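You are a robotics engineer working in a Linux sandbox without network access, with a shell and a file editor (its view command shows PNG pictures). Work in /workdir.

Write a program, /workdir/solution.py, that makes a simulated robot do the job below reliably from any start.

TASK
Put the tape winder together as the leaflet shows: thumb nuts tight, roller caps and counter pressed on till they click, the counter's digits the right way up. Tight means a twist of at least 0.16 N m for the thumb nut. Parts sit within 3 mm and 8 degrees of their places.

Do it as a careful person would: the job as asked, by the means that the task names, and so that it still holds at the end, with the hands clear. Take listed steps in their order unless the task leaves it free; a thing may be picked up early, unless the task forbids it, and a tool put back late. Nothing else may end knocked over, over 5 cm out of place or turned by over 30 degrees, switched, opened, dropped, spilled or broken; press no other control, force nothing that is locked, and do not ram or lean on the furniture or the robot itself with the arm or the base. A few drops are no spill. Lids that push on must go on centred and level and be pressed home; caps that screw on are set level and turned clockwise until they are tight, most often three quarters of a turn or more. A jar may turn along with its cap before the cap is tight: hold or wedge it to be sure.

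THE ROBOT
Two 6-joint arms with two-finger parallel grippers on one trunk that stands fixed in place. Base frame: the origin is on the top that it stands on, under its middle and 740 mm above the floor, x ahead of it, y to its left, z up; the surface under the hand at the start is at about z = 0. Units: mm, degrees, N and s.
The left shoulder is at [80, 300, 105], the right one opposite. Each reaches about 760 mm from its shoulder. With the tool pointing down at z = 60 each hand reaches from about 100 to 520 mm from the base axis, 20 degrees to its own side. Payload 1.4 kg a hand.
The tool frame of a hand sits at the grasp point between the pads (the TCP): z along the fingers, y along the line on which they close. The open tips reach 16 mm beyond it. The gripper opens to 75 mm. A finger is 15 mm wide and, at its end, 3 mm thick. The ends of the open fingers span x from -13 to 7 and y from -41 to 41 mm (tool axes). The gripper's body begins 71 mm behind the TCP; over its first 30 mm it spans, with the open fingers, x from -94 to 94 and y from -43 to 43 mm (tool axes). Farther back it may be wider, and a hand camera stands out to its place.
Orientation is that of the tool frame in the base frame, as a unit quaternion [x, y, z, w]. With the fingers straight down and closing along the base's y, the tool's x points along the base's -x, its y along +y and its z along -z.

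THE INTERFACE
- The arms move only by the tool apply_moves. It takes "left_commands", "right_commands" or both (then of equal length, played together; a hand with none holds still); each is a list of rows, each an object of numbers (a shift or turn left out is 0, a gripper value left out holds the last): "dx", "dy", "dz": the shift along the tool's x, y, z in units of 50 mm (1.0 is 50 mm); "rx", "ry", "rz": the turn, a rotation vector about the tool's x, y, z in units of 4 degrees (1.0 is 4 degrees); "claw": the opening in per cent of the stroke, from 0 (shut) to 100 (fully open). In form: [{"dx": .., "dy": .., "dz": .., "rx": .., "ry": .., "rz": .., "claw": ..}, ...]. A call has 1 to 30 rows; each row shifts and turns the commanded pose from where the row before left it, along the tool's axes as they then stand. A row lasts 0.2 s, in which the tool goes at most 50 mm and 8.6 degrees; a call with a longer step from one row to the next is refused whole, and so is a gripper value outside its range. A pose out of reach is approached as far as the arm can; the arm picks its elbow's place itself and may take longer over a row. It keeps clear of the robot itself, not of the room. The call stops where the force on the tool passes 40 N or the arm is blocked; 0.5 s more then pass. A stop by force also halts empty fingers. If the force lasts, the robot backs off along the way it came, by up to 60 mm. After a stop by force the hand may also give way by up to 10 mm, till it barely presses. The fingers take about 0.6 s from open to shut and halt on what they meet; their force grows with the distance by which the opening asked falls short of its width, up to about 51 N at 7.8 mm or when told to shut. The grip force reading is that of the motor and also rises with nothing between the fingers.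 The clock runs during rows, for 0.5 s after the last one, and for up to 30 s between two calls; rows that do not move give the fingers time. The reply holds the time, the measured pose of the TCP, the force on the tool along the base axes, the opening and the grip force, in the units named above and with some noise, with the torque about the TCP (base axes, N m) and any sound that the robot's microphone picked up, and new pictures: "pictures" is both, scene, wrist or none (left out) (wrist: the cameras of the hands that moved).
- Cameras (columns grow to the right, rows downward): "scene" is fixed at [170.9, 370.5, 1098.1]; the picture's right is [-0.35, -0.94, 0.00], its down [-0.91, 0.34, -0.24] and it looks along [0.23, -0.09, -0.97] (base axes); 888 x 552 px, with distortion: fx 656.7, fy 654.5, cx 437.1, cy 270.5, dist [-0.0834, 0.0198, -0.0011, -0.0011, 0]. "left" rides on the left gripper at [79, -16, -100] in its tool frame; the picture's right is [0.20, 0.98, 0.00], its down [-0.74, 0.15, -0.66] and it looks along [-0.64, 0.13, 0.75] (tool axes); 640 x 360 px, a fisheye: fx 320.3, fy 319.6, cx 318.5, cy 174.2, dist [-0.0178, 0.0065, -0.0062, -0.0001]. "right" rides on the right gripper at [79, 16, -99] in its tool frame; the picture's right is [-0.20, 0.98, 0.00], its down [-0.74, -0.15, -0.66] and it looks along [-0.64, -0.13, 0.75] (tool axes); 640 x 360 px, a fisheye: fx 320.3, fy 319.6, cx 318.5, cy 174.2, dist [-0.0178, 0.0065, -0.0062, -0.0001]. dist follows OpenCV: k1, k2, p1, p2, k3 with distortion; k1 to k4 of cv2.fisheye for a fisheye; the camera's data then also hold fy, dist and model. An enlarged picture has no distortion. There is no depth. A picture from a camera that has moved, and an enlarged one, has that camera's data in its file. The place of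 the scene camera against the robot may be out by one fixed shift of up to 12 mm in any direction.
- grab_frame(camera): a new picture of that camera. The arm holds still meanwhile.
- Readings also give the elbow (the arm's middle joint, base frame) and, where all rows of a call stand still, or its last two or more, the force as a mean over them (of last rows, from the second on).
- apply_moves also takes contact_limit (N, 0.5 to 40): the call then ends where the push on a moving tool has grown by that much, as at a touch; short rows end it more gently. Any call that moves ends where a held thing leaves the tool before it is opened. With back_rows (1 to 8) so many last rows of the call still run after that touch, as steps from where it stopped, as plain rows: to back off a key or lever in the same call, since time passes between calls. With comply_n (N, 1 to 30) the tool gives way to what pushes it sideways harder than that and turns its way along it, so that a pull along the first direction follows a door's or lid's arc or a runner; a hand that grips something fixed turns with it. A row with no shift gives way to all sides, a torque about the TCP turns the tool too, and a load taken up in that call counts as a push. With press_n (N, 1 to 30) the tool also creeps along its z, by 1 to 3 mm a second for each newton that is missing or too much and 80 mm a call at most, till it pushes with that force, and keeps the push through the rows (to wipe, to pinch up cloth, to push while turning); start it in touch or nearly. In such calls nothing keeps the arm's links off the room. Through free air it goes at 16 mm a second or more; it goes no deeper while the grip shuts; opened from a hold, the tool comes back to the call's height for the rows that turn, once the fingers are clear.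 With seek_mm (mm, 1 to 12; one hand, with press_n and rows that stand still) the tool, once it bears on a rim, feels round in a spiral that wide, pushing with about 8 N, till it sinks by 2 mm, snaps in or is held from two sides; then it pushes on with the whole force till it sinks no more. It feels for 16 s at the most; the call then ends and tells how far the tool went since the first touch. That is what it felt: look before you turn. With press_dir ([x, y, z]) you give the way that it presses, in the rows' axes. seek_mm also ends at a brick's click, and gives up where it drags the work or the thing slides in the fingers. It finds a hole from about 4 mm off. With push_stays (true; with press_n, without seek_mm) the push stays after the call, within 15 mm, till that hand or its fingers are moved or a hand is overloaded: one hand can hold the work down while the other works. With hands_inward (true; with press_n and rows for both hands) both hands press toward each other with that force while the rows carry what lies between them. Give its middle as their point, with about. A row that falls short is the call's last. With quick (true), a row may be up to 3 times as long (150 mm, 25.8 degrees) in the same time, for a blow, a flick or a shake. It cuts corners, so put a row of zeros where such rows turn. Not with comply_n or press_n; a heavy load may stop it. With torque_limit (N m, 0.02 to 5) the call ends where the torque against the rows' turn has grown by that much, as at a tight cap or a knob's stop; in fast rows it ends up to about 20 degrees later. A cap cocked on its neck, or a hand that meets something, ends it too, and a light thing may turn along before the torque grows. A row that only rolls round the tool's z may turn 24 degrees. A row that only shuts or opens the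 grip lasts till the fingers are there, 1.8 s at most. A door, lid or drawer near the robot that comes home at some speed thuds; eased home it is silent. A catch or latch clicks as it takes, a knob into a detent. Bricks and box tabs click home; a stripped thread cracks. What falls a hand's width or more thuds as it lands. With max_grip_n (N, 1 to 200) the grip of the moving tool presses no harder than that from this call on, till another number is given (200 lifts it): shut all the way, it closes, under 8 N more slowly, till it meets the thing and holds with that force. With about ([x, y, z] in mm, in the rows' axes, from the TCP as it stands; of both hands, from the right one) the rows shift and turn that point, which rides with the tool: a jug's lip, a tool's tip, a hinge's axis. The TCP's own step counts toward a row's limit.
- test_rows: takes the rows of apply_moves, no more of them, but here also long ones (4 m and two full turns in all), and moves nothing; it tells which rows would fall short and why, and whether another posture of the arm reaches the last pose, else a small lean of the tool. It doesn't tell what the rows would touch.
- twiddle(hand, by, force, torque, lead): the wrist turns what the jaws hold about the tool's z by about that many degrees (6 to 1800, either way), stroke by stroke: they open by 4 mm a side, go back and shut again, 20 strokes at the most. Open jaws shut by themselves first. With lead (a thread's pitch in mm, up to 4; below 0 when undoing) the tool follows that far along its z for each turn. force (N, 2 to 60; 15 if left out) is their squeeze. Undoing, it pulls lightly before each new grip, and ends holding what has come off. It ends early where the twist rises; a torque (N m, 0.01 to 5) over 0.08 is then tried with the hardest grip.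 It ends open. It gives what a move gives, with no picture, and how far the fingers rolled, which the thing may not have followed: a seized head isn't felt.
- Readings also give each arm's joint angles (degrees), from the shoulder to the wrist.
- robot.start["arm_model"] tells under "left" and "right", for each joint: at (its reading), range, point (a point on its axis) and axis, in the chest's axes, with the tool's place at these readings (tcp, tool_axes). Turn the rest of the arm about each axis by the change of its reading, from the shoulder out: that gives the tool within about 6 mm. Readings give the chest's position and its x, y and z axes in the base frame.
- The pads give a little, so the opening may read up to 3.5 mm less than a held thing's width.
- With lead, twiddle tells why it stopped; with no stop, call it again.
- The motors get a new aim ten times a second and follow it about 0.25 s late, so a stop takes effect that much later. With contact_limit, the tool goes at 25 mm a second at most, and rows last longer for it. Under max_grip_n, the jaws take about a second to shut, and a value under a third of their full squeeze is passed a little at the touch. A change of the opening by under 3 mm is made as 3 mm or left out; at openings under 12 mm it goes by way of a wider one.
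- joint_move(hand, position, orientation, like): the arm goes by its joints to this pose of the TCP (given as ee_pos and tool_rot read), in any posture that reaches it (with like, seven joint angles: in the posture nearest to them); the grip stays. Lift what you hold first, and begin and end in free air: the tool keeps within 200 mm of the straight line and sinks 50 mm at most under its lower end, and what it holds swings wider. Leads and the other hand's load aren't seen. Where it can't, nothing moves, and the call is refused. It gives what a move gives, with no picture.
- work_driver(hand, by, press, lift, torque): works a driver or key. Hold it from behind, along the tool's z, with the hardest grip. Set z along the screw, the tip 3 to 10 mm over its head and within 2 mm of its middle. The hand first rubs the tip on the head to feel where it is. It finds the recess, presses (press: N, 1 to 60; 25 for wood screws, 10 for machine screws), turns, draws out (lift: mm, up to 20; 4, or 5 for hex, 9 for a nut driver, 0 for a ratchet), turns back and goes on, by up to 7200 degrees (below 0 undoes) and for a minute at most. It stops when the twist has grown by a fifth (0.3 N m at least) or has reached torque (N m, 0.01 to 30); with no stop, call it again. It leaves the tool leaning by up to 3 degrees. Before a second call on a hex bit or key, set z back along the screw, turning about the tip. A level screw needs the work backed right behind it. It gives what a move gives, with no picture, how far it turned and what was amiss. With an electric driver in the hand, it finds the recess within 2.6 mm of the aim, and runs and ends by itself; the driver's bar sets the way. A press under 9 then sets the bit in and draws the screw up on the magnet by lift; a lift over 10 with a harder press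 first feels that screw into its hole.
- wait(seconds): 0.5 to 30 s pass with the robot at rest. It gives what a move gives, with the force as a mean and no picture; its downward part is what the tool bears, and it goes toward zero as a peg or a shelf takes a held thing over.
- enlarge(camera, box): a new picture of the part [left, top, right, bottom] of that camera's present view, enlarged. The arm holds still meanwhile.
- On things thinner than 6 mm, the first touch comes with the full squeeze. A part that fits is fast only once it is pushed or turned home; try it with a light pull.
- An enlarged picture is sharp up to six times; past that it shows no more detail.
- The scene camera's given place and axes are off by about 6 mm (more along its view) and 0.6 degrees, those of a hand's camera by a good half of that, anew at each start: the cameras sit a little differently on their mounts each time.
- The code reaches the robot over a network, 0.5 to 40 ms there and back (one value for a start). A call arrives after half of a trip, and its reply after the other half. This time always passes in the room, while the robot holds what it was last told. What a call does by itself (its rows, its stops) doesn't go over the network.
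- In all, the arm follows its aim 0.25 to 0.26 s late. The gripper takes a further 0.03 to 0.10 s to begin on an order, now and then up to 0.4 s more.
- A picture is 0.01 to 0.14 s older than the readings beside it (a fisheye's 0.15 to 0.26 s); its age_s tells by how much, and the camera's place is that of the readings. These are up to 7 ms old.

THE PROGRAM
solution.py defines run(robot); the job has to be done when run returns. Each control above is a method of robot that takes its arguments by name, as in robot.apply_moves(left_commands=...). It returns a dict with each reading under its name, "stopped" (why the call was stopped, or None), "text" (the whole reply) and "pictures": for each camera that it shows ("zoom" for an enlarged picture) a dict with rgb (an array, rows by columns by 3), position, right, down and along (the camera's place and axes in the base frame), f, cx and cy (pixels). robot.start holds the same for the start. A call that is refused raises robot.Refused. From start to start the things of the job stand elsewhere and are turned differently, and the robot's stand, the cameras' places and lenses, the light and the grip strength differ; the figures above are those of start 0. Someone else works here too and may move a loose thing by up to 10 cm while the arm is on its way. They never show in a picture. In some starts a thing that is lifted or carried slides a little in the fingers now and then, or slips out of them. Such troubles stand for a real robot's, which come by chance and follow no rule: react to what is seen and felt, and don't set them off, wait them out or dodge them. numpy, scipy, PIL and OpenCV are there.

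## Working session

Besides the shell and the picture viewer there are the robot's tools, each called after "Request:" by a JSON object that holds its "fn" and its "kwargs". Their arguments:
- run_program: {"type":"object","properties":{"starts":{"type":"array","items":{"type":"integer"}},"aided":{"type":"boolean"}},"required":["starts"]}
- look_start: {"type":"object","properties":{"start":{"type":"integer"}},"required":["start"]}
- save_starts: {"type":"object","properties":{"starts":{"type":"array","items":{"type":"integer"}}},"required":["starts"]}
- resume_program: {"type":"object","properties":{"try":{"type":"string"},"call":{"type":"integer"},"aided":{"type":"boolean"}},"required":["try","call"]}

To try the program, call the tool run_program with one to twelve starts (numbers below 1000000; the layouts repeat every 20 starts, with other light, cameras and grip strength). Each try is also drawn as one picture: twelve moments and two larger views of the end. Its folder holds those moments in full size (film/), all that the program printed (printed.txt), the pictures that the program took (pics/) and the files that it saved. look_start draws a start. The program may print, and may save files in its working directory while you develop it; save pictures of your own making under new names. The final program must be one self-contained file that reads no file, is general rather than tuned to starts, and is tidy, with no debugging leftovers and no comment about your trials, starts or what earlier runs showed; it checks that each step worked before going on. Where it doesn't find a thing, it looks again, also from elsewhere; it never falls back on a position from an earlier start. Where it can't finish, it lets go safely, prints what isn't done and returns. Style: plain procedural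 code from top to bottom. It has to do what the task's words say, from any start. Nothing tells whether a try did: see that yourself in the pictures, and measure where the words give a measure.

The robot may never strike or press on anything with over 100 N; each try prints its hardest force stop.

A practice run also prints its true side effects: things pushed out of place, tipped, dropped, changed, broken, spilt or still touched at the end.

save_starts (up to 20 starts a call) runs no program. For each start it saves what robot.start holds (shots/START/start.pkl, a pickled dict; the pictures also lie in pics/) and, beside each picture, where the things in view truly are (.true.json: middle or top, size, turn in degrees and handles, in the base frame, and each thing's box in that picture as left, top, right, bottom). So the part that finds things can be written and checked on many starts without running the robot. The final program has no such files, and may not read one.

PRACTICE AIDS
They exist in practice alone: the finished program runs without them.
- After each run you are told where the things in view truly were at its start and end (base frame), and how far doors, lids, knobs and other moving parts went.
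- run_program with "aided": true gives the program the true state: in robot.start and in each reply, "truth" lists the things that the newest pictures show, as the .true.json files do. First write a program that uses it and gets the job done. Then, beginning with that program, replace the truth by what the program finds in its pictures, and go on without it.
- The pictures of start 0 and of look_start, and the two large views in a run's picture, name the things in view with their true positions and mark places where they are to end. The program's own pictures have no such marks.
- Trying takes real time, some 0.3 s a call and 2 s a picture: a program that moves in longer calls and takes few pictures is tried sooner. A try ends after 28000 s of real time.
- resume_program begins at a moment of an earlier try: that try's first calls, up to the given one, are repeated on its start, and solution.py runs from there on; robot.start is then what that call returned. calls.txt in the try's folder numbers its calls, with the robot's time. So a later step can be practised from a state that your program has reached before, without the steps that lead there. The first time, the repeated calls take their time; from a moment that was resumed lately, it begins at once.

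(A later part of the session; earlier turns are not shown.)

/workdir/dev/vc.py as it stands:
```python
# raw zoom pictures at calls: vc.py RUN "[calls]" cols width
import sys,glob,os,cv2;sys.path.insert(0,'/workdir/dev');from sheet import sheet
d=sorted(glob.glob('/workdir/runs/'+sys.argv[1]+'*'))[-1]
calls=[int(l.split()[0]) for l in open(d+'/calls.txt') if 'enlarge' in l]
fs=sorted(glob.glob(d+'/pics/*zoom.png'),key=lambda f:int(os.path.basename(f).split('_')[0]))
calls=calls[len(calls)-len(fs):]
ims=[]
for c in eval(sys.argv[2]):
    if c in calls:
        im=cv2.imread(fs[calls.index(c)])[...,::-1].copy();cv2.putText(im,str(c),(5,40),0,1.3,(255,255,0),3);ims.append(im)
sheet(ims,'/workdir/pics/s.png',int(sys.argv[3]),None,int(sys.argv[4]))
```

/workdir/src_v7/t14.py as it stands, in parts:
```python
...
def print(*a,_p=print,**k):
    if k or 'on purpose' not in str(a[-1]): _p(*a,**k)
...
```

View /workdir/runs/057_start108/film.png

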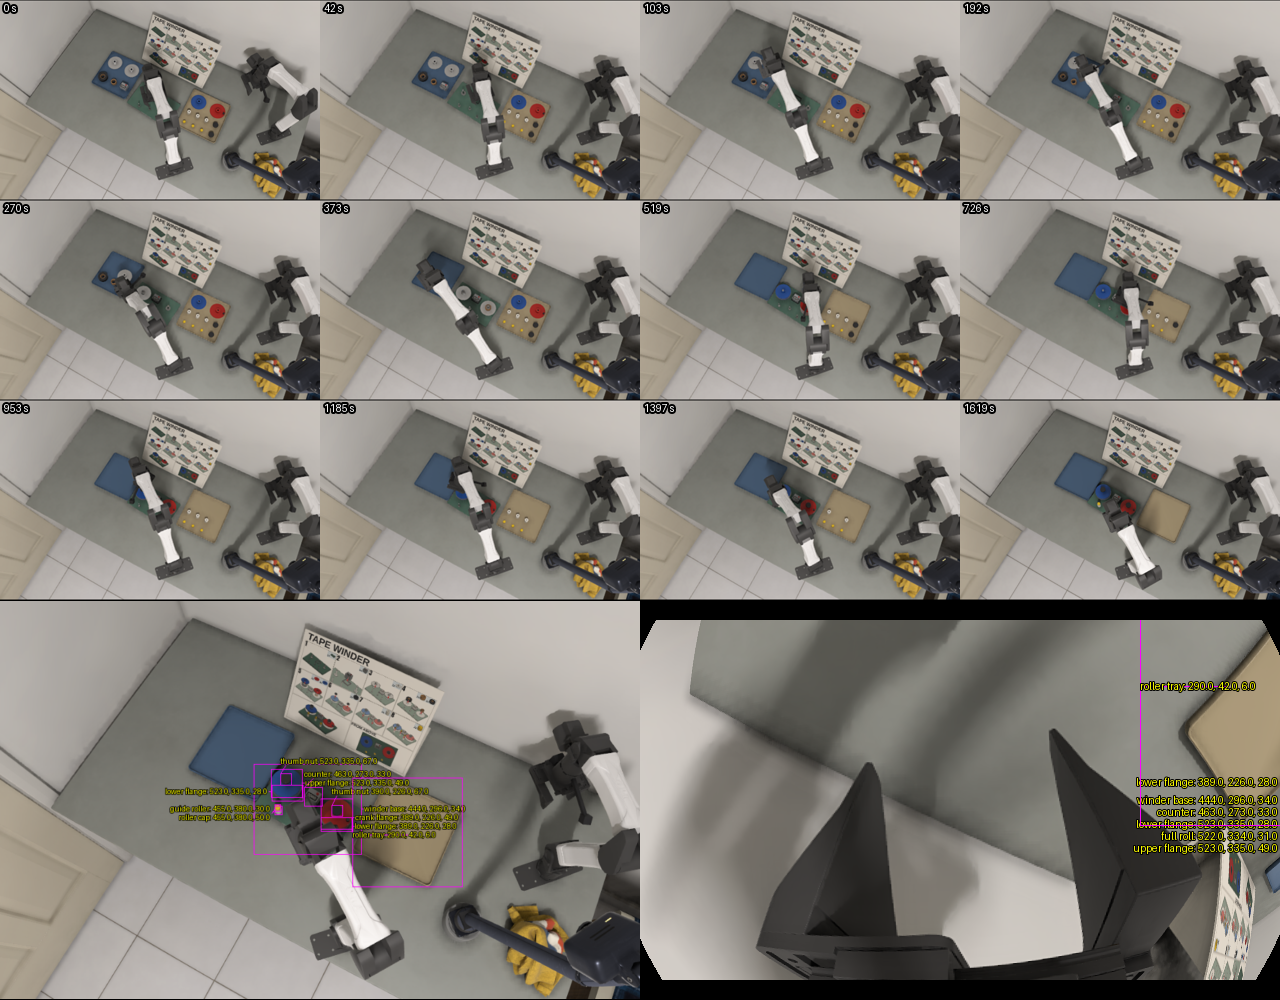

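```bash
cd /workdir && python3 - <<'E'
import subprocess
L=[l.split() for l in open('runs/057_start108/calls.txt')]
c=[(int(l[0]),float(l[1])) for l in L if 'enlarge' in ' '.join(l)]
print([x for x in c if 440<x[1]<560])
print(c[-14:])
E
ls runs/057_start108/pics | head -4; cat runs/057_start103/printed.txt; cat runs/057_start108/pics/878_zoom.json | head -c 600
```

```text
[(267, 440.8), (270, 445.6), (271, 445.6), (275, 452.6), (277, 454.7), (281, 460.2), (284, 465.6), (286, 467.3), (295, 488.3), (298, 492.8), (299, 492.8), (303, 500.0), (305, 502.5), (310, 511.1), (313, 517.0), (315, 518.5), (321, 528.1), (324, 531.2), (325, 531.2), (329, 539.0), (331, 541.1), (335, 546.4), (338, 552.3), (340, 554.1), (342, 556.9), (343, 557.4)]
[(770, 1547.5), (773, 1554.5), (775, 1556.0), (787, 1574.0), (790, 1576.9), (791, 1576.9), (795, 1583.2), (797, 1585.3), (801, 1590.8), (804, 1595.8), (806, 1597.4), (816, 1611.7), (819, 1614.9), (820, 1614.9)]
000_left.json
000_left.png
000_right.json
000_right.png
Trying again: stopped in row 7 (left hand): the held thing left the tool; the commanded pose is now the measured one
The tape winder is put together.
{"position": [274.5, 231.7, 215.0], "right": [-0.0149, 0.9968, -0.0785], "down": [0.5148, 0.075, 0.8541], "along": [0.8572, -0.0277, -0.5142], "f": 410.1, "cx": 316.4, "cy": 425.6, "age_s": 0.165}
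```

```bash
cd /workdir && python3 dev/vc.py 057_start108 "[295,298,303,310,315,816,819,820]" 4 480
```

```text
(no output)
```

View /workdir/pics/s.png

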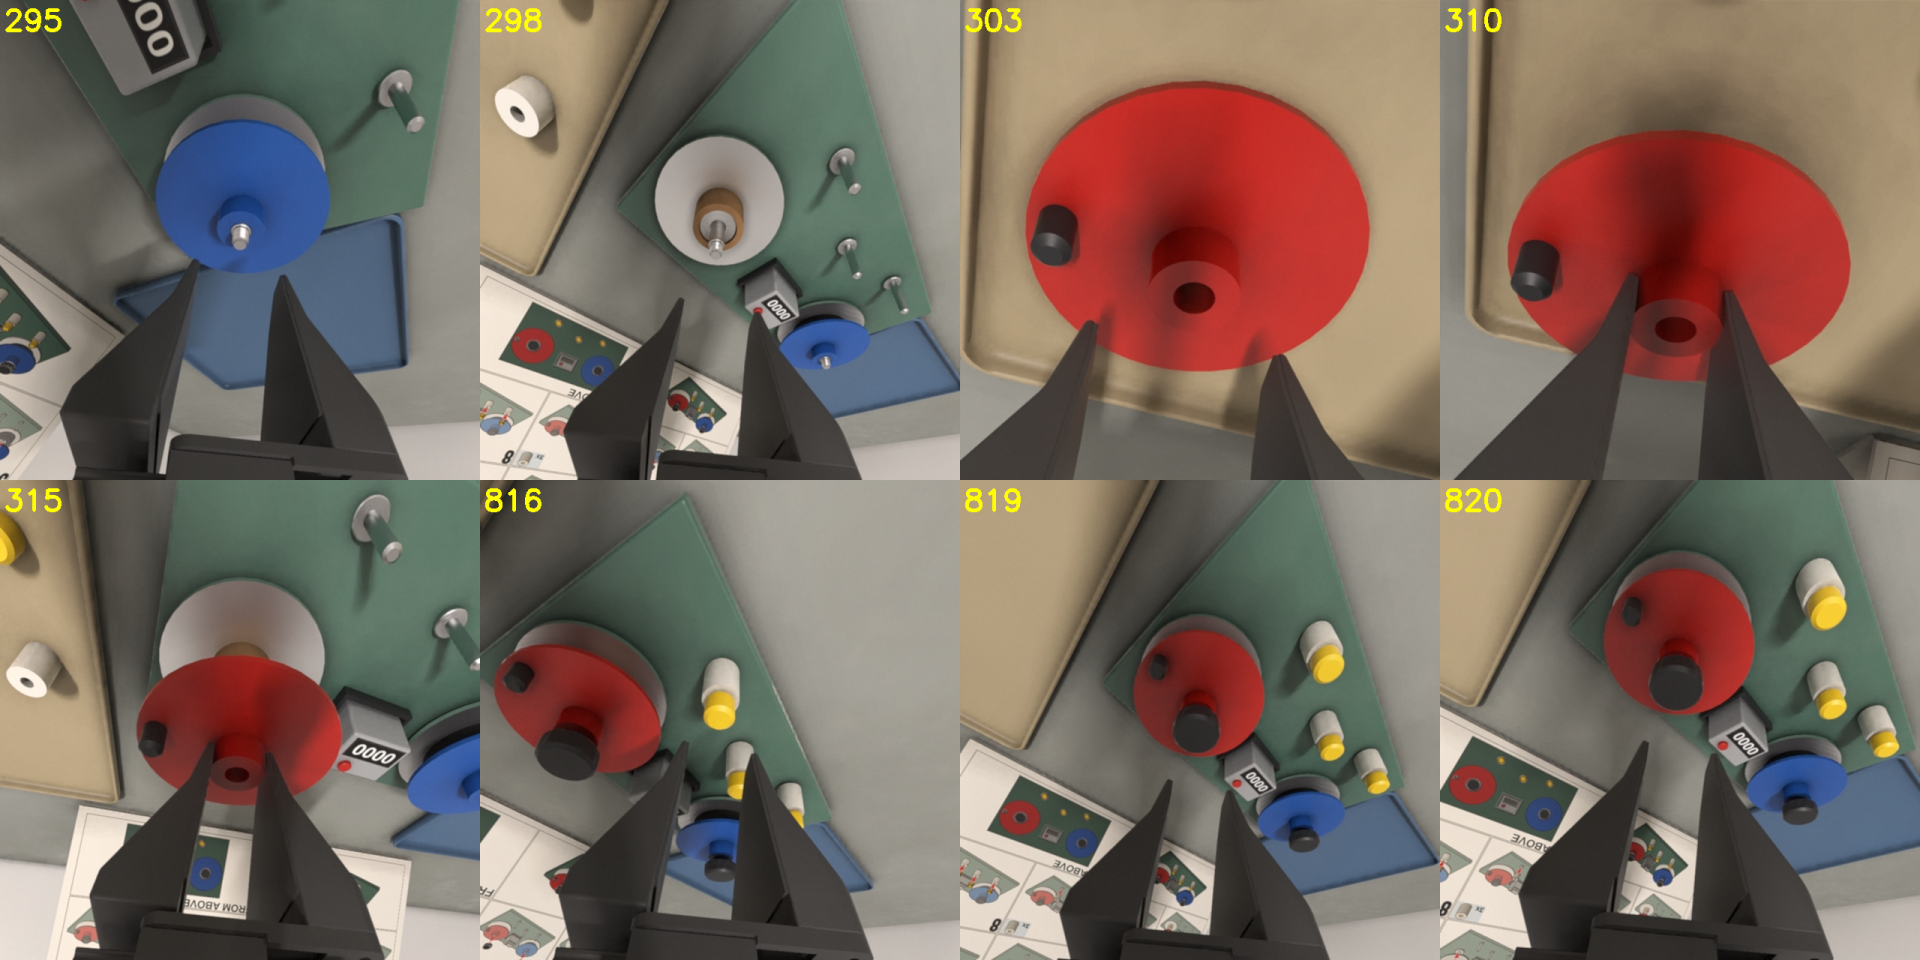

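```bash
cd /workdir && python3 - <<'E' > /tmp/c.txt
L=[l.split() for l in open('runs/057_start103/calls.txt')]
c=[int(l[0]) for l in L if 'enlarge' in ' '.join(l)]
print(len(c))
print(c[18::3])
E
head -1 /tmp/c.txt; python3 dev/vc.py 057_start103 "$(tail -1 /tmp/c.txt)" 10 200
```

```text
209
```

View /workdir/pics/s.png

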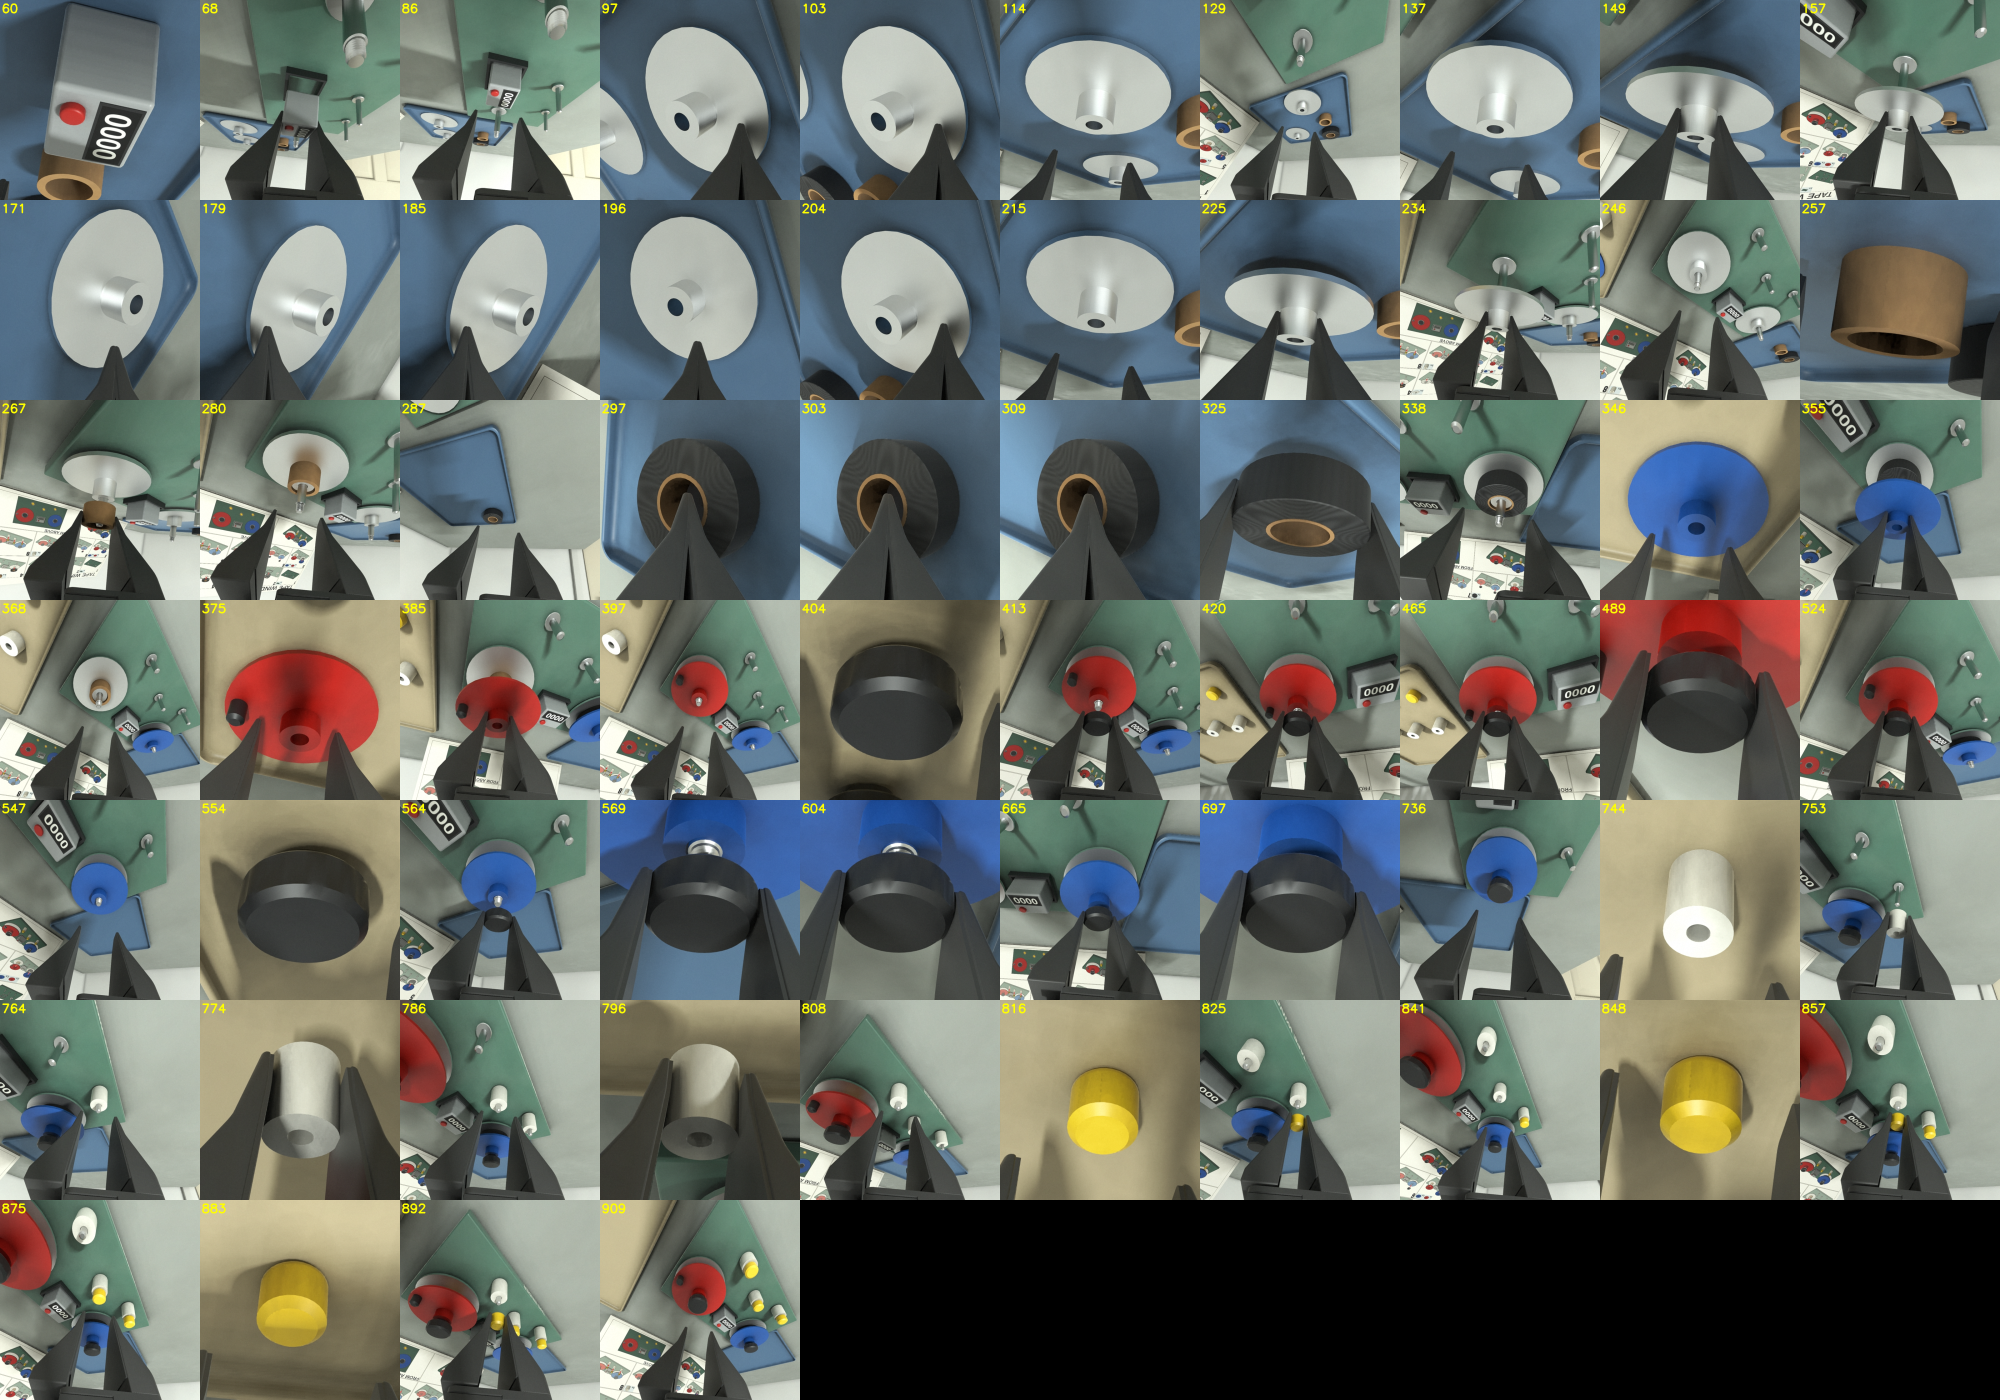

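```bash
cd /workdir && sed -n 112,140p runs/057_start103/calls.txt | tr '\n' ';'; python3 dev/vc.py 057_start103 "list(range(112,150))" 5 380
```

```text
112 218.7 s apply_moves;113 219.4 s joint_move;114 219.4 s enlarge;115 221.5 s apply_moves;116 221.5 s enlarge;117 224.3 s apply_moves;118 227.2 s apply_moves;119 228.9 s apply_moves;120 230.4 s apply_moves;121 230.5 s enlarge;122 233.5 s apply_moves;123 234.4 s apply_moves;124 235.3 s apply_moves;125 236.5 s apply_moves;126 238.2 s apply_moves;127 240.6 s apply_moves;128 241.3 s joint_move;129 241.3 s enlarge;130 250.6 s enlarge;131 254.3 s apply_moves;132 255.1 s joint_move;133 255.1 s enlarge;134 256.8 s apply_moves;135 260.2 s apply_moves;136 260.9 s joint_move;137 260.9 s enlarge;138 263.0 s apply_moves;139 263.1 s enlarge;140 265.8 s apply_moves;
```

View /workdir/pics/s.png

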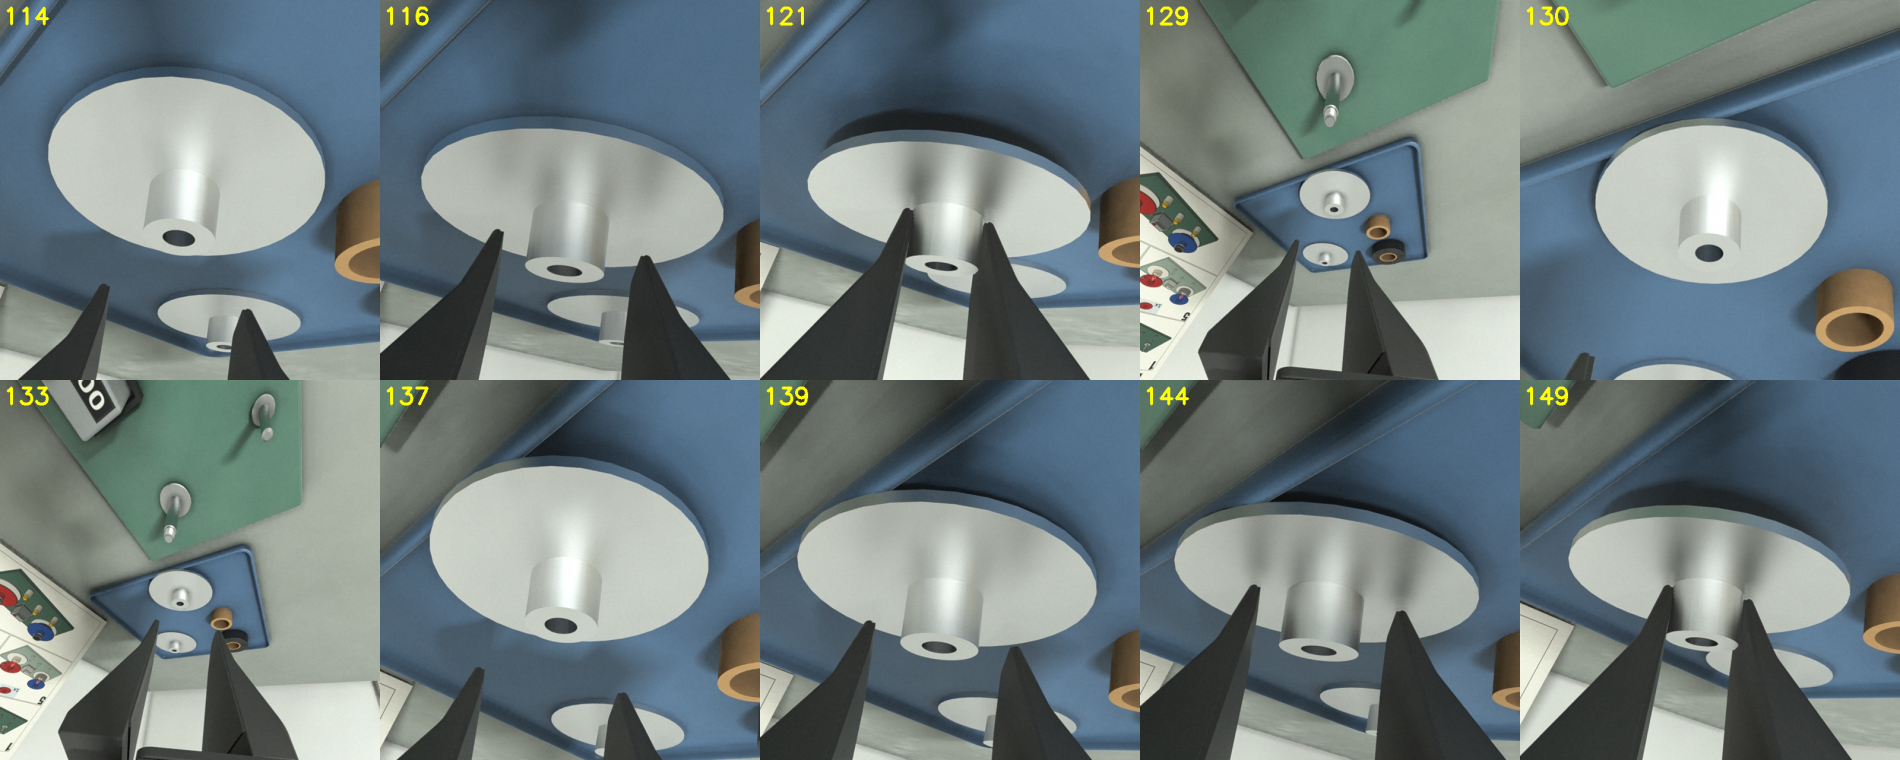

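Request:
{"fn": "run_program", "kwargs": {"starts": [112,113,114,115,116,117,118,119]}}

```text
start 112: the program ran to its end; ended at 1801 s after 931 calls; force stops 0; side effects: none; picture: runs/058_start112/film.png
truly, at the start (base frame, mm): winder base middle [430.0, 302.0, 34.0], turned -134.0 degrees; lower flange middle [778.0, 445.0, 14.0], turned -135.0 degrees; lower flange middle [693.0, 361.0, 14.0], turned -135.0 degrees; full roll middle [701.0, 539.0, 14.0], turned -135.0 degrees; upper flange middle [375.0, 42.0, 12.0], turned -135.0 degrees; empty core middle [647.0, 484.0, 14.0], turned -135.0 degrees; crank flange middle [290.0, -42.0, 12.0], turned -135.0 degrees; guide roller middle [331.0, 120.0, 16.0], turned -135.0 degrees; guide roller middle [293.0, 82.0, 16.0], turned -135.0 degrees; guide roller middle [255.0, 44.0, 16.0], turned -135.0 degrees; thumb nut middle [170.0, 47.0, 13.0], turned 135.0 degrees; thumb nut middle [214.0, 3.0, 13.0], turned 135.0 degrees; roller cap middle [287.0, 164.0, 11.0], turned 135.0 degrees; roller cap middle [249.0, 126.0, 11.0], turned 135.0 degrees; roller cap middle [211.0, 88.0, 11.0], turned 135.0 degrees; counter middle [595.0, 433.0, 23.0], turned -135.0 degrees
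truly, at the end (base frame, mm): winder base middle [430.0, 302.0, 34.0], turned -134.0 degrees; lower flange middle [383.0, 227.0, 28.0], turned 172.0 degrees; lower flange middle [504.0, 350.0, 28.0], turned -111.0 degrees; full roll middle [503.0, 350.0, 31.0], turned -119.0 degrees; upper flange middle [504.0, 350.0, 49.0], turned -91.0 degrees; empty core middle [383.0, 227.0, 31.0], turned -171.0 degrees; crank flange middle [383.0, 226.0, 49.0], turned -133.0 degrees; guide roller middle [344.0, 298.0, 30.0], turned -109.0 degrees; guide roller middle [431.0, 387.0, 30.0], turned -76.0 degrees; guide roller middle [401.0, 330.0, 30.0], turned -76.0 degrees; thumb nut middle [384.0, 227.0, 67.0], turned 157.0 degrees; thumb nut middle [504.0, 350.0, 67.0], turned -158.0 degrees; roller cap middle [345.0, 298.0, 50.0], turned 161.0 degrees; roller cap middle [431.0, 387.0, 50.0], turned 180.0 degrees; roller cap middle [401.0, 330.0, 50.0], turned -159.0 degrees; counter middle [451.0, 281.0, 33.0], turned -135.0 degrees
Trying again: the lower flange was not where it had been
Trying again: stopped in row 6 (left hand): the held thing left the tool; the commanded pose is now the measured one
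The tape winder is put together.

start 113: the program ran to its end; ended at 1573 s after 831 calls; force stops 0; side effects: none; picture: runs/058_start113/film.png
truly, at the start (base frame, mm): winder base middle [418.0, 322.0, 34.0], turned -133.0 degrees; lower flange middle [742.0, 481.0, 14.0], turned -135.0 degrees; lower flange middle [658.0, 396.0, 14.0], turned -135.0 degrees; full roll middle [666.0, 574.0, 14.0], turned -135.0 degrees; upper flange middle [330.0, 75.0, 12.0], turned -138.0 degrees; empty core middle [612.0, 520.0, 14.0], turned -135.0 degrees; crank flange middle [241.0, -5.0, 12.0], turned -138.0 degrees; guide roller middle [291.0, 155.0, 16.0], turned -138.0 degrees; guide roller middle [250.0, 119.0, 16.0], turned -138.0 degrees; guide roller middle [210.0, 83.0, 16.0], turned -138.0 degrees; thumb nut middle [126.0, 90.0, 13.0], turned 132.0 degrees; thumb nut middle [167.0, 44.0, 13.0], turned 132.0 degrees; roller cap middle [249.0, 201.0, 11.0], turned 132.0 degrees; roller cap middle [209.0, 165.0, 11.0], turned 132.0 degrees; roller cap middle [169.0, 129.0, 11.0], turned 132.0 degrees; counter middle [560.0, 468.0, 23.0], turned -135.0 degrees
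truly, at the end (base frame, mm): winder base middle [418.0, 322.0, 34.0], turned -133.0 degrees; lower flange middle [374.0, 246.0, 28.0], turned -132.0 degrees; lower flange middle [490.0, 372.0, 28.0], turned -112.0 degrees; full roll middle [490.0, 372.0, 31.0], turned -130.0 degrees; upper flange middle [490.0, 372.0, 49.0], turned -92.0 degrees; empty core middle [374.0, 246.0, 31.0], turned 111.0 degrees; crank flange middle [374.0, 245.0, 49.0], turned -132.0 degrees; guide roller middle [333.0, 316.0, 30.0], turned -169.0 degrees; guide roller middle [417.0, 407.0, 30.0], turned -78.0 degrees; guide roller middle [388.0, 350.0, 30.0], turned -74.0 degrees; thumb nut middle [374.0, 245.0, 67.0], turned 174.0 degrees; thumb nut middle [491.0, 372.0, 67.0], turned -154.0 degrees; roller cap middle [333.0, 316.0, 50.0], turned 174.0 degrees; roller cap middle [417.0, 407.0, 50.0], turned 176.0 degrees; roller cap middle [388.0, 349.0, 50.0], turned 172.0 degrees; counter middle [440.0, 302.0, 33.0], turned -133.0 degrees
Trying again: the lower flange was not where it had been
The tape winder is put together.

start 114: the program ran to its end; ended at 1708 s after 864 calls; force stops 0; side effects: none; picture: runs/058_start114/film.png
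truly, at the start (base frame, mm): winder base middle [443.0, 295.0, 34.0], turned -128.0 degrees; lower flange middle [778.0, 445.0, 14.0], turned -135.0 degrees; lower flange middle [693.0, 361.0, 14.0], turned -135.0 degrees; full roll middle [701.0, 539.0, 14.0], turned -135.0 degrees; upper flange middle [375.0, 42.0, 12.0], turned -135.0 degrees; empty core middle [647.0, 484.0, 14.0], turned -135.0 degrees; crank flange middle [290.0, -42.0, 12.0], turned -135.0 degrees; guide roller middle [331.0, 120.0, 16.0], turned -135.0 degrees; guide roller middle [293.0, 82.0, 16.0], turned -135.0 degrees; guide roller middle [255.0, 44.0, 16.0], turned -135.0 degrees; thumb nut middle [170.0, 47.0, 13.0], turned 135.0 degrees; thumb nut middle [214.0, 3.0, 13.0], turned 135.0 degrees; roller cap middle [287.0, 164.0, 11.0], turned 135.0 degrees; roller cap middle [249.0, 126.0, 11.0], turned 135.0 degrees; roller cap middle [211.0, 88.0, 11.0], turned 135.0 degrees; counter middle [595.0, 433.0, 23.0], turned -135.0 degrees
truly, at the end (base frame, mm): winder base middle [443.0, 295.0, 34.0], turned -128.0 degrees; lower flange middle [405.0, 215.0, 28.0], turned -152.0 degrees; lower flange middle [512.0, 351.0, 28.0], turned -119.0 degrees; full roll middle [511.0, 350.0, 31.0], turned -151.0 degrees; upper flange middle [512.0, 350.0, 49.0], turned -94.0 degrees; empty core middle [405.0, 215.0, 31.0], turned 121.0 degrees; crank flange middle [406.0, 216.0, 49.0], turned -128.0 degrees; guide roller middle [359.0, 283.0, 30.0], turned -177.0 degrees; guide roller middle [436.0, 380.0, 30.0], turned -93.0 degrees; guide roller middle [411.0, 320.0, 30.0], turned -79.0 degrees; thumb nut middle [406.0, 215.0, 67.0], turned 179.0 degrees; thumb nut middle [512.0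, 351.0, 67.0], turned -161.0 degrees; roller cap middle [359.0, 283.0, 50.0], turned 168.0 degrees; roller cap middle [436.0, 380.0, 50.0], turned -171.0 degrees; roller cap middle [412.0, 320.0, 50.0], turned -164.0 degrees; counter middle [467.0, 277.0, 33.0], turned -128.0 degrees
Trying again: the counter was not where it had been
The tape winder is put together.

start 115: the program ran to its end; ended at 1728 s after 885 calls; force stops 0; side effects: none; picture: runs/058_start115/film.png
truly, at the start (base frame, mm): winder base middle [435.0, 291.0, 34.0], turned -133.0 degrees; lower flange middle [778.0, 445.0, 14.0], turned -135.0 degrees; lower flange middle [693.0, 361.0, 14.0], turned -135.0 degrees; full roll middle [701.0, 539.0, 14.0], turned -135.0 degrees; upper flange middle [375.0, 42.0, 12.0], turned -135.0 degrees; empty core middle [647.0, 484.0, 14.0], turned -135.0 degrees; crank flange middle [290.0, -42.0, 12.0], turned -135.0 degrees; guide roller middle [331.0, 120.0, 16.0], turned -135.0 degrees; guide roller middle [293.0, 82.0, 16.0], turned -135.0 degrees; guide roller middle [255.0, 44.0, 16.0], turned -135.0 degrees; thumb nut middle [170.0, 47.0, 13.0], turned 135.0 degrees; thumb nut middle [214.0, 3.0, 13.0], turned 135.0 degrees; roller cap middle [287.0, 164.0, 11.0], turned 135.0 degrees; roller cap middle [249.0, 126.0, 11.0], turned 135.0 degrees; roller cap middle [211.0, 88.0, 11.0], turned 135.0 degrees; counter middle [595.0, 433.0, 23.0], turned -135.0 degrees
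truly, at the end (base frame, mm): winder base middle [435.0, 291.0, 34.0], turned -133.0 degrees; lower flange middle [391.0, 215.0, 28.0], turned -147.0 degrees; lower flange middle [508.0, 341.0, 28.0], turned -135.0 degrees; full roll middle [507.0, 340.0, 31.0], turned -117.0 degrees; upper flange middle [508.0, 341.0, 49.0], turned -89.0 degrees; empty core middle [390.0, 215.0, 31.0], turned -157.0 degrees; crank flange middle [392.0, 215.0, 49.0], turned -133.0 degrees; guide roller middle [350.0, 286.0, 30.0], turned -170.0 degrees; guide roller middle [435.0, 376.0, 30.0], turned -85.0 degrees; guide roller middle [406.0, 319.0, 30.0], turned -75.0 degrees; thumb nut middle [391.0, 215.0, 67.0], turned 169.0 degrees; thumb nut middle [509.0, 341.0, 67.0], turned -156.0 degrees; roller cap middle [351.0, 286.0, 50.0], turned 163.0 degrees; roller cap middle [435.0, 376.0, 50.0], turned -177.0 degrees; roller cap middle [406.0, 319.0, 50.0], turned -160.0 degrees; counter middle [457.0, 271.0, 33.0], turned -133.0 degrees
The tape winder is put together.

start 116: the program ran to its end; ended at 1745 s after 904 calls; force stops 1, the hardest at 40 N; side effects: none; picture: runs/058_start116/film.png
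truly, at the start (base frame, mm): winder base middle [438.0, 285.0, 34.0], turned -135.0 degrees; lower flange middle [778.0, 445.0, 14.0], turned -135.0 degrees; lower flange middle [693.0, 361.0, 14.0], turned -135.0 degrees; full roll middle [701.0, 539.0, 14.0], turned -135.0 degrees; upper flange middle [375.0, 42.0, 12.0], turned -135.0 degrees; empty core middle [647.0, 484.0, 14.0], turned -135.0 degrees; crank flange middle [290.0, -42.0, 12.0], turned -135.0 degrees; guide roller middle [331.0, 120.0, 16.0], turned -135.0 degrees; guide roller middle [293.0, 82.0, 16.0], turned -135.0 degrees; guide roller middle [255.0, 44.0, 16.0], turned -135.0 degrees; thumb nut middle [170.0, 47.0, 13.0], turned 135.0 degrees; thumb nut middle [214.0, 3.0, 13.0], turned 135.0 degrees; roller cap middle [287.0, 164.0, 11.0], turned 135.0 degrees; roller cap middle [249.0, 126.0, 11.0], turned 135.0 degrees; roller cap middle [211.0, 88.0, 11.0], turned 135.0 degrees; counter middle [595.0, 433.0, 23.0], turned -135.0 degrees
truly, at the end (base frame, mm): winder base middle [438.0, 284.0, 34.0], turned -135.0 degrees; lower flange middle [392.0, 209.0, 28.0], turned -160.0 degrees; lower flange middle [513.0, 332.0, 28.0], turned -141.0 degrees; full roll middle [513.0, 332.0, 31.0], turned -149.0 degrees; upper flange middle [513.0, 332.0, 49.0], turned -105.0 degrees; empty core middle [391.0, 209.0, 31.0], turned -167.0 degrees; crank flange middle [392.0, 209.0, 49.0], turned -135.0 degrees; guide roller middle [353.0, 281.0, 30.0], turned -108.0 degrees; guide roller middle [440.0, 369.0, 30.0], turned -92.0 degrees; guide roller middle [409.0, 313.0, 30.0], turned -76.0 degrees; thumb nut middle [392.0, 209.0, 67.0], turned 167.0 degrees; thumb nut middle [513.0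, 332.0, 67.0], turned 171.0 degrees; roller cap middle [353.0, 281.0, 50.0], turned 160.0 degrees; roller cap middle [440.0, 369.0, 50.0], turned -178.0 degrees; roller cap middle [410.0, 312.0, 50.0], turned -171.0 degrees; counter middle [460.0, 263.0, 33.0], turned -135.0 degrees
Trying again: stopped in row 21 (left hand): the force on the tool passed its limit at 40 N (the readings are from after the stop); the commanded pose is now the measured one
Trying again: the thumb nut was not where it had been
The tape winder is put together.

start 117: the program ran to its end; ended at 1692 s after 888 calls; force stops 0; side effects: none; picture: runs/058_start117/film.png
truly, at the start (base frame, mm): winder base middle [442.0, 289.0, 34.0], turned -131.0 degrees; lower flange middle [778.0, 445.0, 14.0], turned -135.0 degrees; lower flange middle [693.0, 361.0, 14.0], turned -135.0 degrees; full roll middle [701.0, 539.0, 14.0], turned -135.0 degrees; upper flange middle [363.0, 41.0, 12.0], turned -140.0 degrees; empty core middle [647.0, 484.0, 14.0], turned -135.0 degrees; crank flange middle [272.0, -37.0, 12.0], turned -140.0 degrees; guide roller middle [326.0, 122.0, 16.0], turned -140.0 degrees; guide roller middle [285.0, 87.0, 16.0], turned -140.0 degrees; guide roller middle [244.0, 52.0, 16.0], turned -140.0 degrees; thumb nut middle [159.0, 61.0, 13.0], turned 130.0 degrees; thumb nut middle [200.0, 14.0, 13.0], turned 130.0 degrees; roller cap middle [286.0, 169.0, 11.0], turned 130.0 degrees; roller cap middle [245.0, 134.0, 11.0], turned 130.0 degrees; roller cap middle [203.0, 99.0, 11.0], turned 130.0 degrees; counter middle [595.0, 433.0, 23.0], turned -135.0 degrees
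truly, at the end (base frame, mm): winder base middle [442.0, 289.0, 34.0], turned -131.0 degrees; lower flange middle [400.0, 211.0, 28.0], turned -145.0 degrees; lower flange middle [513.0, 340.0, 28.0], turned -124.0 degrees; full roll middle [512.0, 340.0, 31.0], turned -144.0 degrees; upper flange middle [513.0, 340.0, 49.0], turned -91.0 degrees; empty core middle [399.0, 211.0, 31.0], turned -163.0 degrees; crank flange middle [400.0, 210.0, 49.0], turned -131.0 degrees; guide roller middle [357.0, 280.0, 30.0], turned -177.0 degrees; guide roller middle [411.0, 315.0, 30.0], turned -98.0 degrees; guide roller middle [439.0, 373.0, 30.0], turned -77.0 degrees; thumb nut middle [401.0, 211.0, 67.0], turned 166.0 degrees; thumb nut middle [514.0, 340.0, 67.0], turned -167.0 degrees; roller cap middle [358.0, 280.0, 50.0], turned 89.0 degrees; roller cap middle [412.0, 315.0, 50.0], turned 169.0 degrees; roller cap middle [439.0, 373.0, 50.0], turned -162.0 degrees; counter middle [465.0, 269.0, 33.0], turned -131.0 degrees
Trying again: the lower flange was not where it had been
The tape winder is put together.

start 118: the program ran to its end; ended at 1588 s after 804 calls; force stops 0; side effects: none; picture: runs/058_start118/film.png
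truly, at the start (base frame, mm): winder base middle [390.0, 282.0, 34.0], turned -137.0 degrees; lower flange middle [707.0, 445.0, 14.0], turned -135.0 degrees; lower flange middle [622.0, 361.0, 14.0], turned -135.0 degrees; full roll middle [631.0, 539.0, 14.0], turned -135.0 degrees; upper flange middle [304.0, 42.0, 12.0], turned -135.0 degrees; empty core middle [576.0, 484.0, 14.0], turned -135.0 degrees; crank flange middle [219.0, -42.0, 12.0], turned -135.0 degrees; guide roller middle [260.0, 120.0, 16.0], turned -135.0 degrees; guide roller middle [222.0, 82.0, 16.0], turned -135.0 degrees; guide roller middle [184.0, 44.0, 16.0], turned -135.0 degrees; thumb nut middle [99.0, 47.0, 13.0], turned 135.0 degrees; thumb nut middle [143.0, 3.0, 13.0], turned 135.0 degrees; roller cap middle [216.0, 164.0, 11.0], turned 135.0 degrees; roller cap middle [178.0, 126.0, 11.0], turned 135.0 degrees; roller cap middle [140.0, 88.0, 11.0], turned 135.0 degrees; counter middle [525.0, 433.0, 23.0], turned -135.0 degrees
truly, at the end (base frame, mm): winder base middle [390.0, 281.0, 34.0], turned -137.0 degrees; lower flange middle [341.0, 208.0, 28.0], turned -155.0 degrees; lower flange middle [466.0, 325.0, 28.0], turned -120.0 degrees; full roll middle [466.0, 326.0, 31.0], turned -136.0 degrees; upper flange middle [466.0, 325.0, 49.0], turned -86.0 degrees; empty core middle [340.0, 209.0, 31.0], turned -173.0 degrees; crank flange middle [341.0, 209.0, 49.0], turned -135.0 degrees; guide roller middle [396.0, 366.0, 30.0], turned -80.0 degrees; guide roller middle [363.0, 310.0, 30.0], turned -77.0 degrees; guide roller middle [305.0, 282.0, 30.0], turned -68.0 degrees; thumb nut middle [341.0, 208.0, 67.0], turned 173.0 degrees; thumb nut middle [467.0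, 326.0, 67.0], turned -135.0 degrees; roller cap middle [396.0, 366.0, 50.0], turned 139.0 degrees; roller cap middle [363.0, 311.0, 50.0], turned -163.0 degrees; roller cap middle [306.0, 281.0, 50.0], turned -155.0 degrees; counter middle [411.0, 260.0, 33.0], turned -137.0 degrees
The tape winder is put together.

start 119: the program ran to its end; ended at 1581 s after 797 calls; force stops 0; side effects: none; picture: runs/058_start119/film.png
truly, at the start (base frame, mm): winder base middle [392.0, 275.0, 34.0], turned -136.0 degrees; lower flange middle [707.0, 445.0, 14.0], turned -135.0 degrees; lower flange middle [622.0, 361.0, 14.0], turned -135.0 degrees; full roll middle [631.0, 539.0, 14.0], turned -135.0 degrees; upper flange middle [304.0, 42.0, 12.0], turned -135.0 degrees; empty core middle [576.0, 484.0, 14.0], turned -135.0 degrees; crank flange middle [219.0, -42.0, 12.0], turned -135.0 degrees; guide roller middle [260.0, 120.0, 16.0], turned -135.0 degrees; guide roller middle [222.0, 82.0, 16.0], turned -135.0 degrees; guide roller middle [184.0, 44.0, 16.0], turned -135.0 degrees; thumb nut middle [99.0, 47.0, 13.0], turned 135.0 degrees; thumb nut middle [143.0, 3.0, 13.0], turned 135.0 degrees; roller cap middle [216.0, 164.0, 11.0], turned 135.0 degrees; roller cap middle [178.0, 126.0, 11.0], turned 135.0 degrees; roller cap middle [140.0, 88.0, 11.0], turned 135.0 degrees; counter middle [525.0, 433.0, 23.0], turned -135.0 degrees
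truly, at the end (base frame, mm): winder base middle [392.0, 275.0, 34.0], turned -136.0 degrees; lower flange middle [344.0, 201.0, 28.0], turned -167.0 degrees; lower flange middle [468.0, 320.0, 28.0], turned -116.0 degrees; full roll middle [467.0, 320.0, 31.0], turned -150.0 degrees; upper flange middle [467.0, 321.0, 49.0], turned -85.0 degrees; empty core middle [344.0, 201.0, 31.0], turned -171.0 degrees; crank flange middle [344.0, 201.0, 49.0], turned -136.0 degrees; guide roller middle [396.0, 359.0, 30.0], turned -79.0 degrees; guide roller middle [364.0, 304.0, 30.0], turned -78.0 degrees; guide roller middle [307.0, 273.0, 30.0], turned -78.0 degrees; thumb nut middle [345.0, 200.0, 67.0], turned 171.0 degrees; thumb nut middle [468.0, 321.0, 67.0], turned -146.0 degrees; roller cap middle [396.0, 360.0, 50.0], turned 126.0 degrees; roller cap middle [364.0, 304.0, 50.0], turned -164.0 degrees; roller cap middle [307.0, 273.0, 50.0], turned -162.0 degrees; counter middle [413.0, 253.0, 33.0], turned -136.0 degrees
The tape winder is put together.
```

```bash
cd /workdir && python3 - <<'E' > /tmp/c.txt
L=[l.split() for l in open('runs/058_start116/calls.txt')]
c=[int(l[0]) for l in L if 'enlarge' in ' '.join(l)]
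print(len(c))
print(c[18::3])
E
head -1 /tmp/c.txt; python3 dev/vc.py 058_start116 "$(tail -1 /tmp/c.txt)" 10 200
```

```text
198
```

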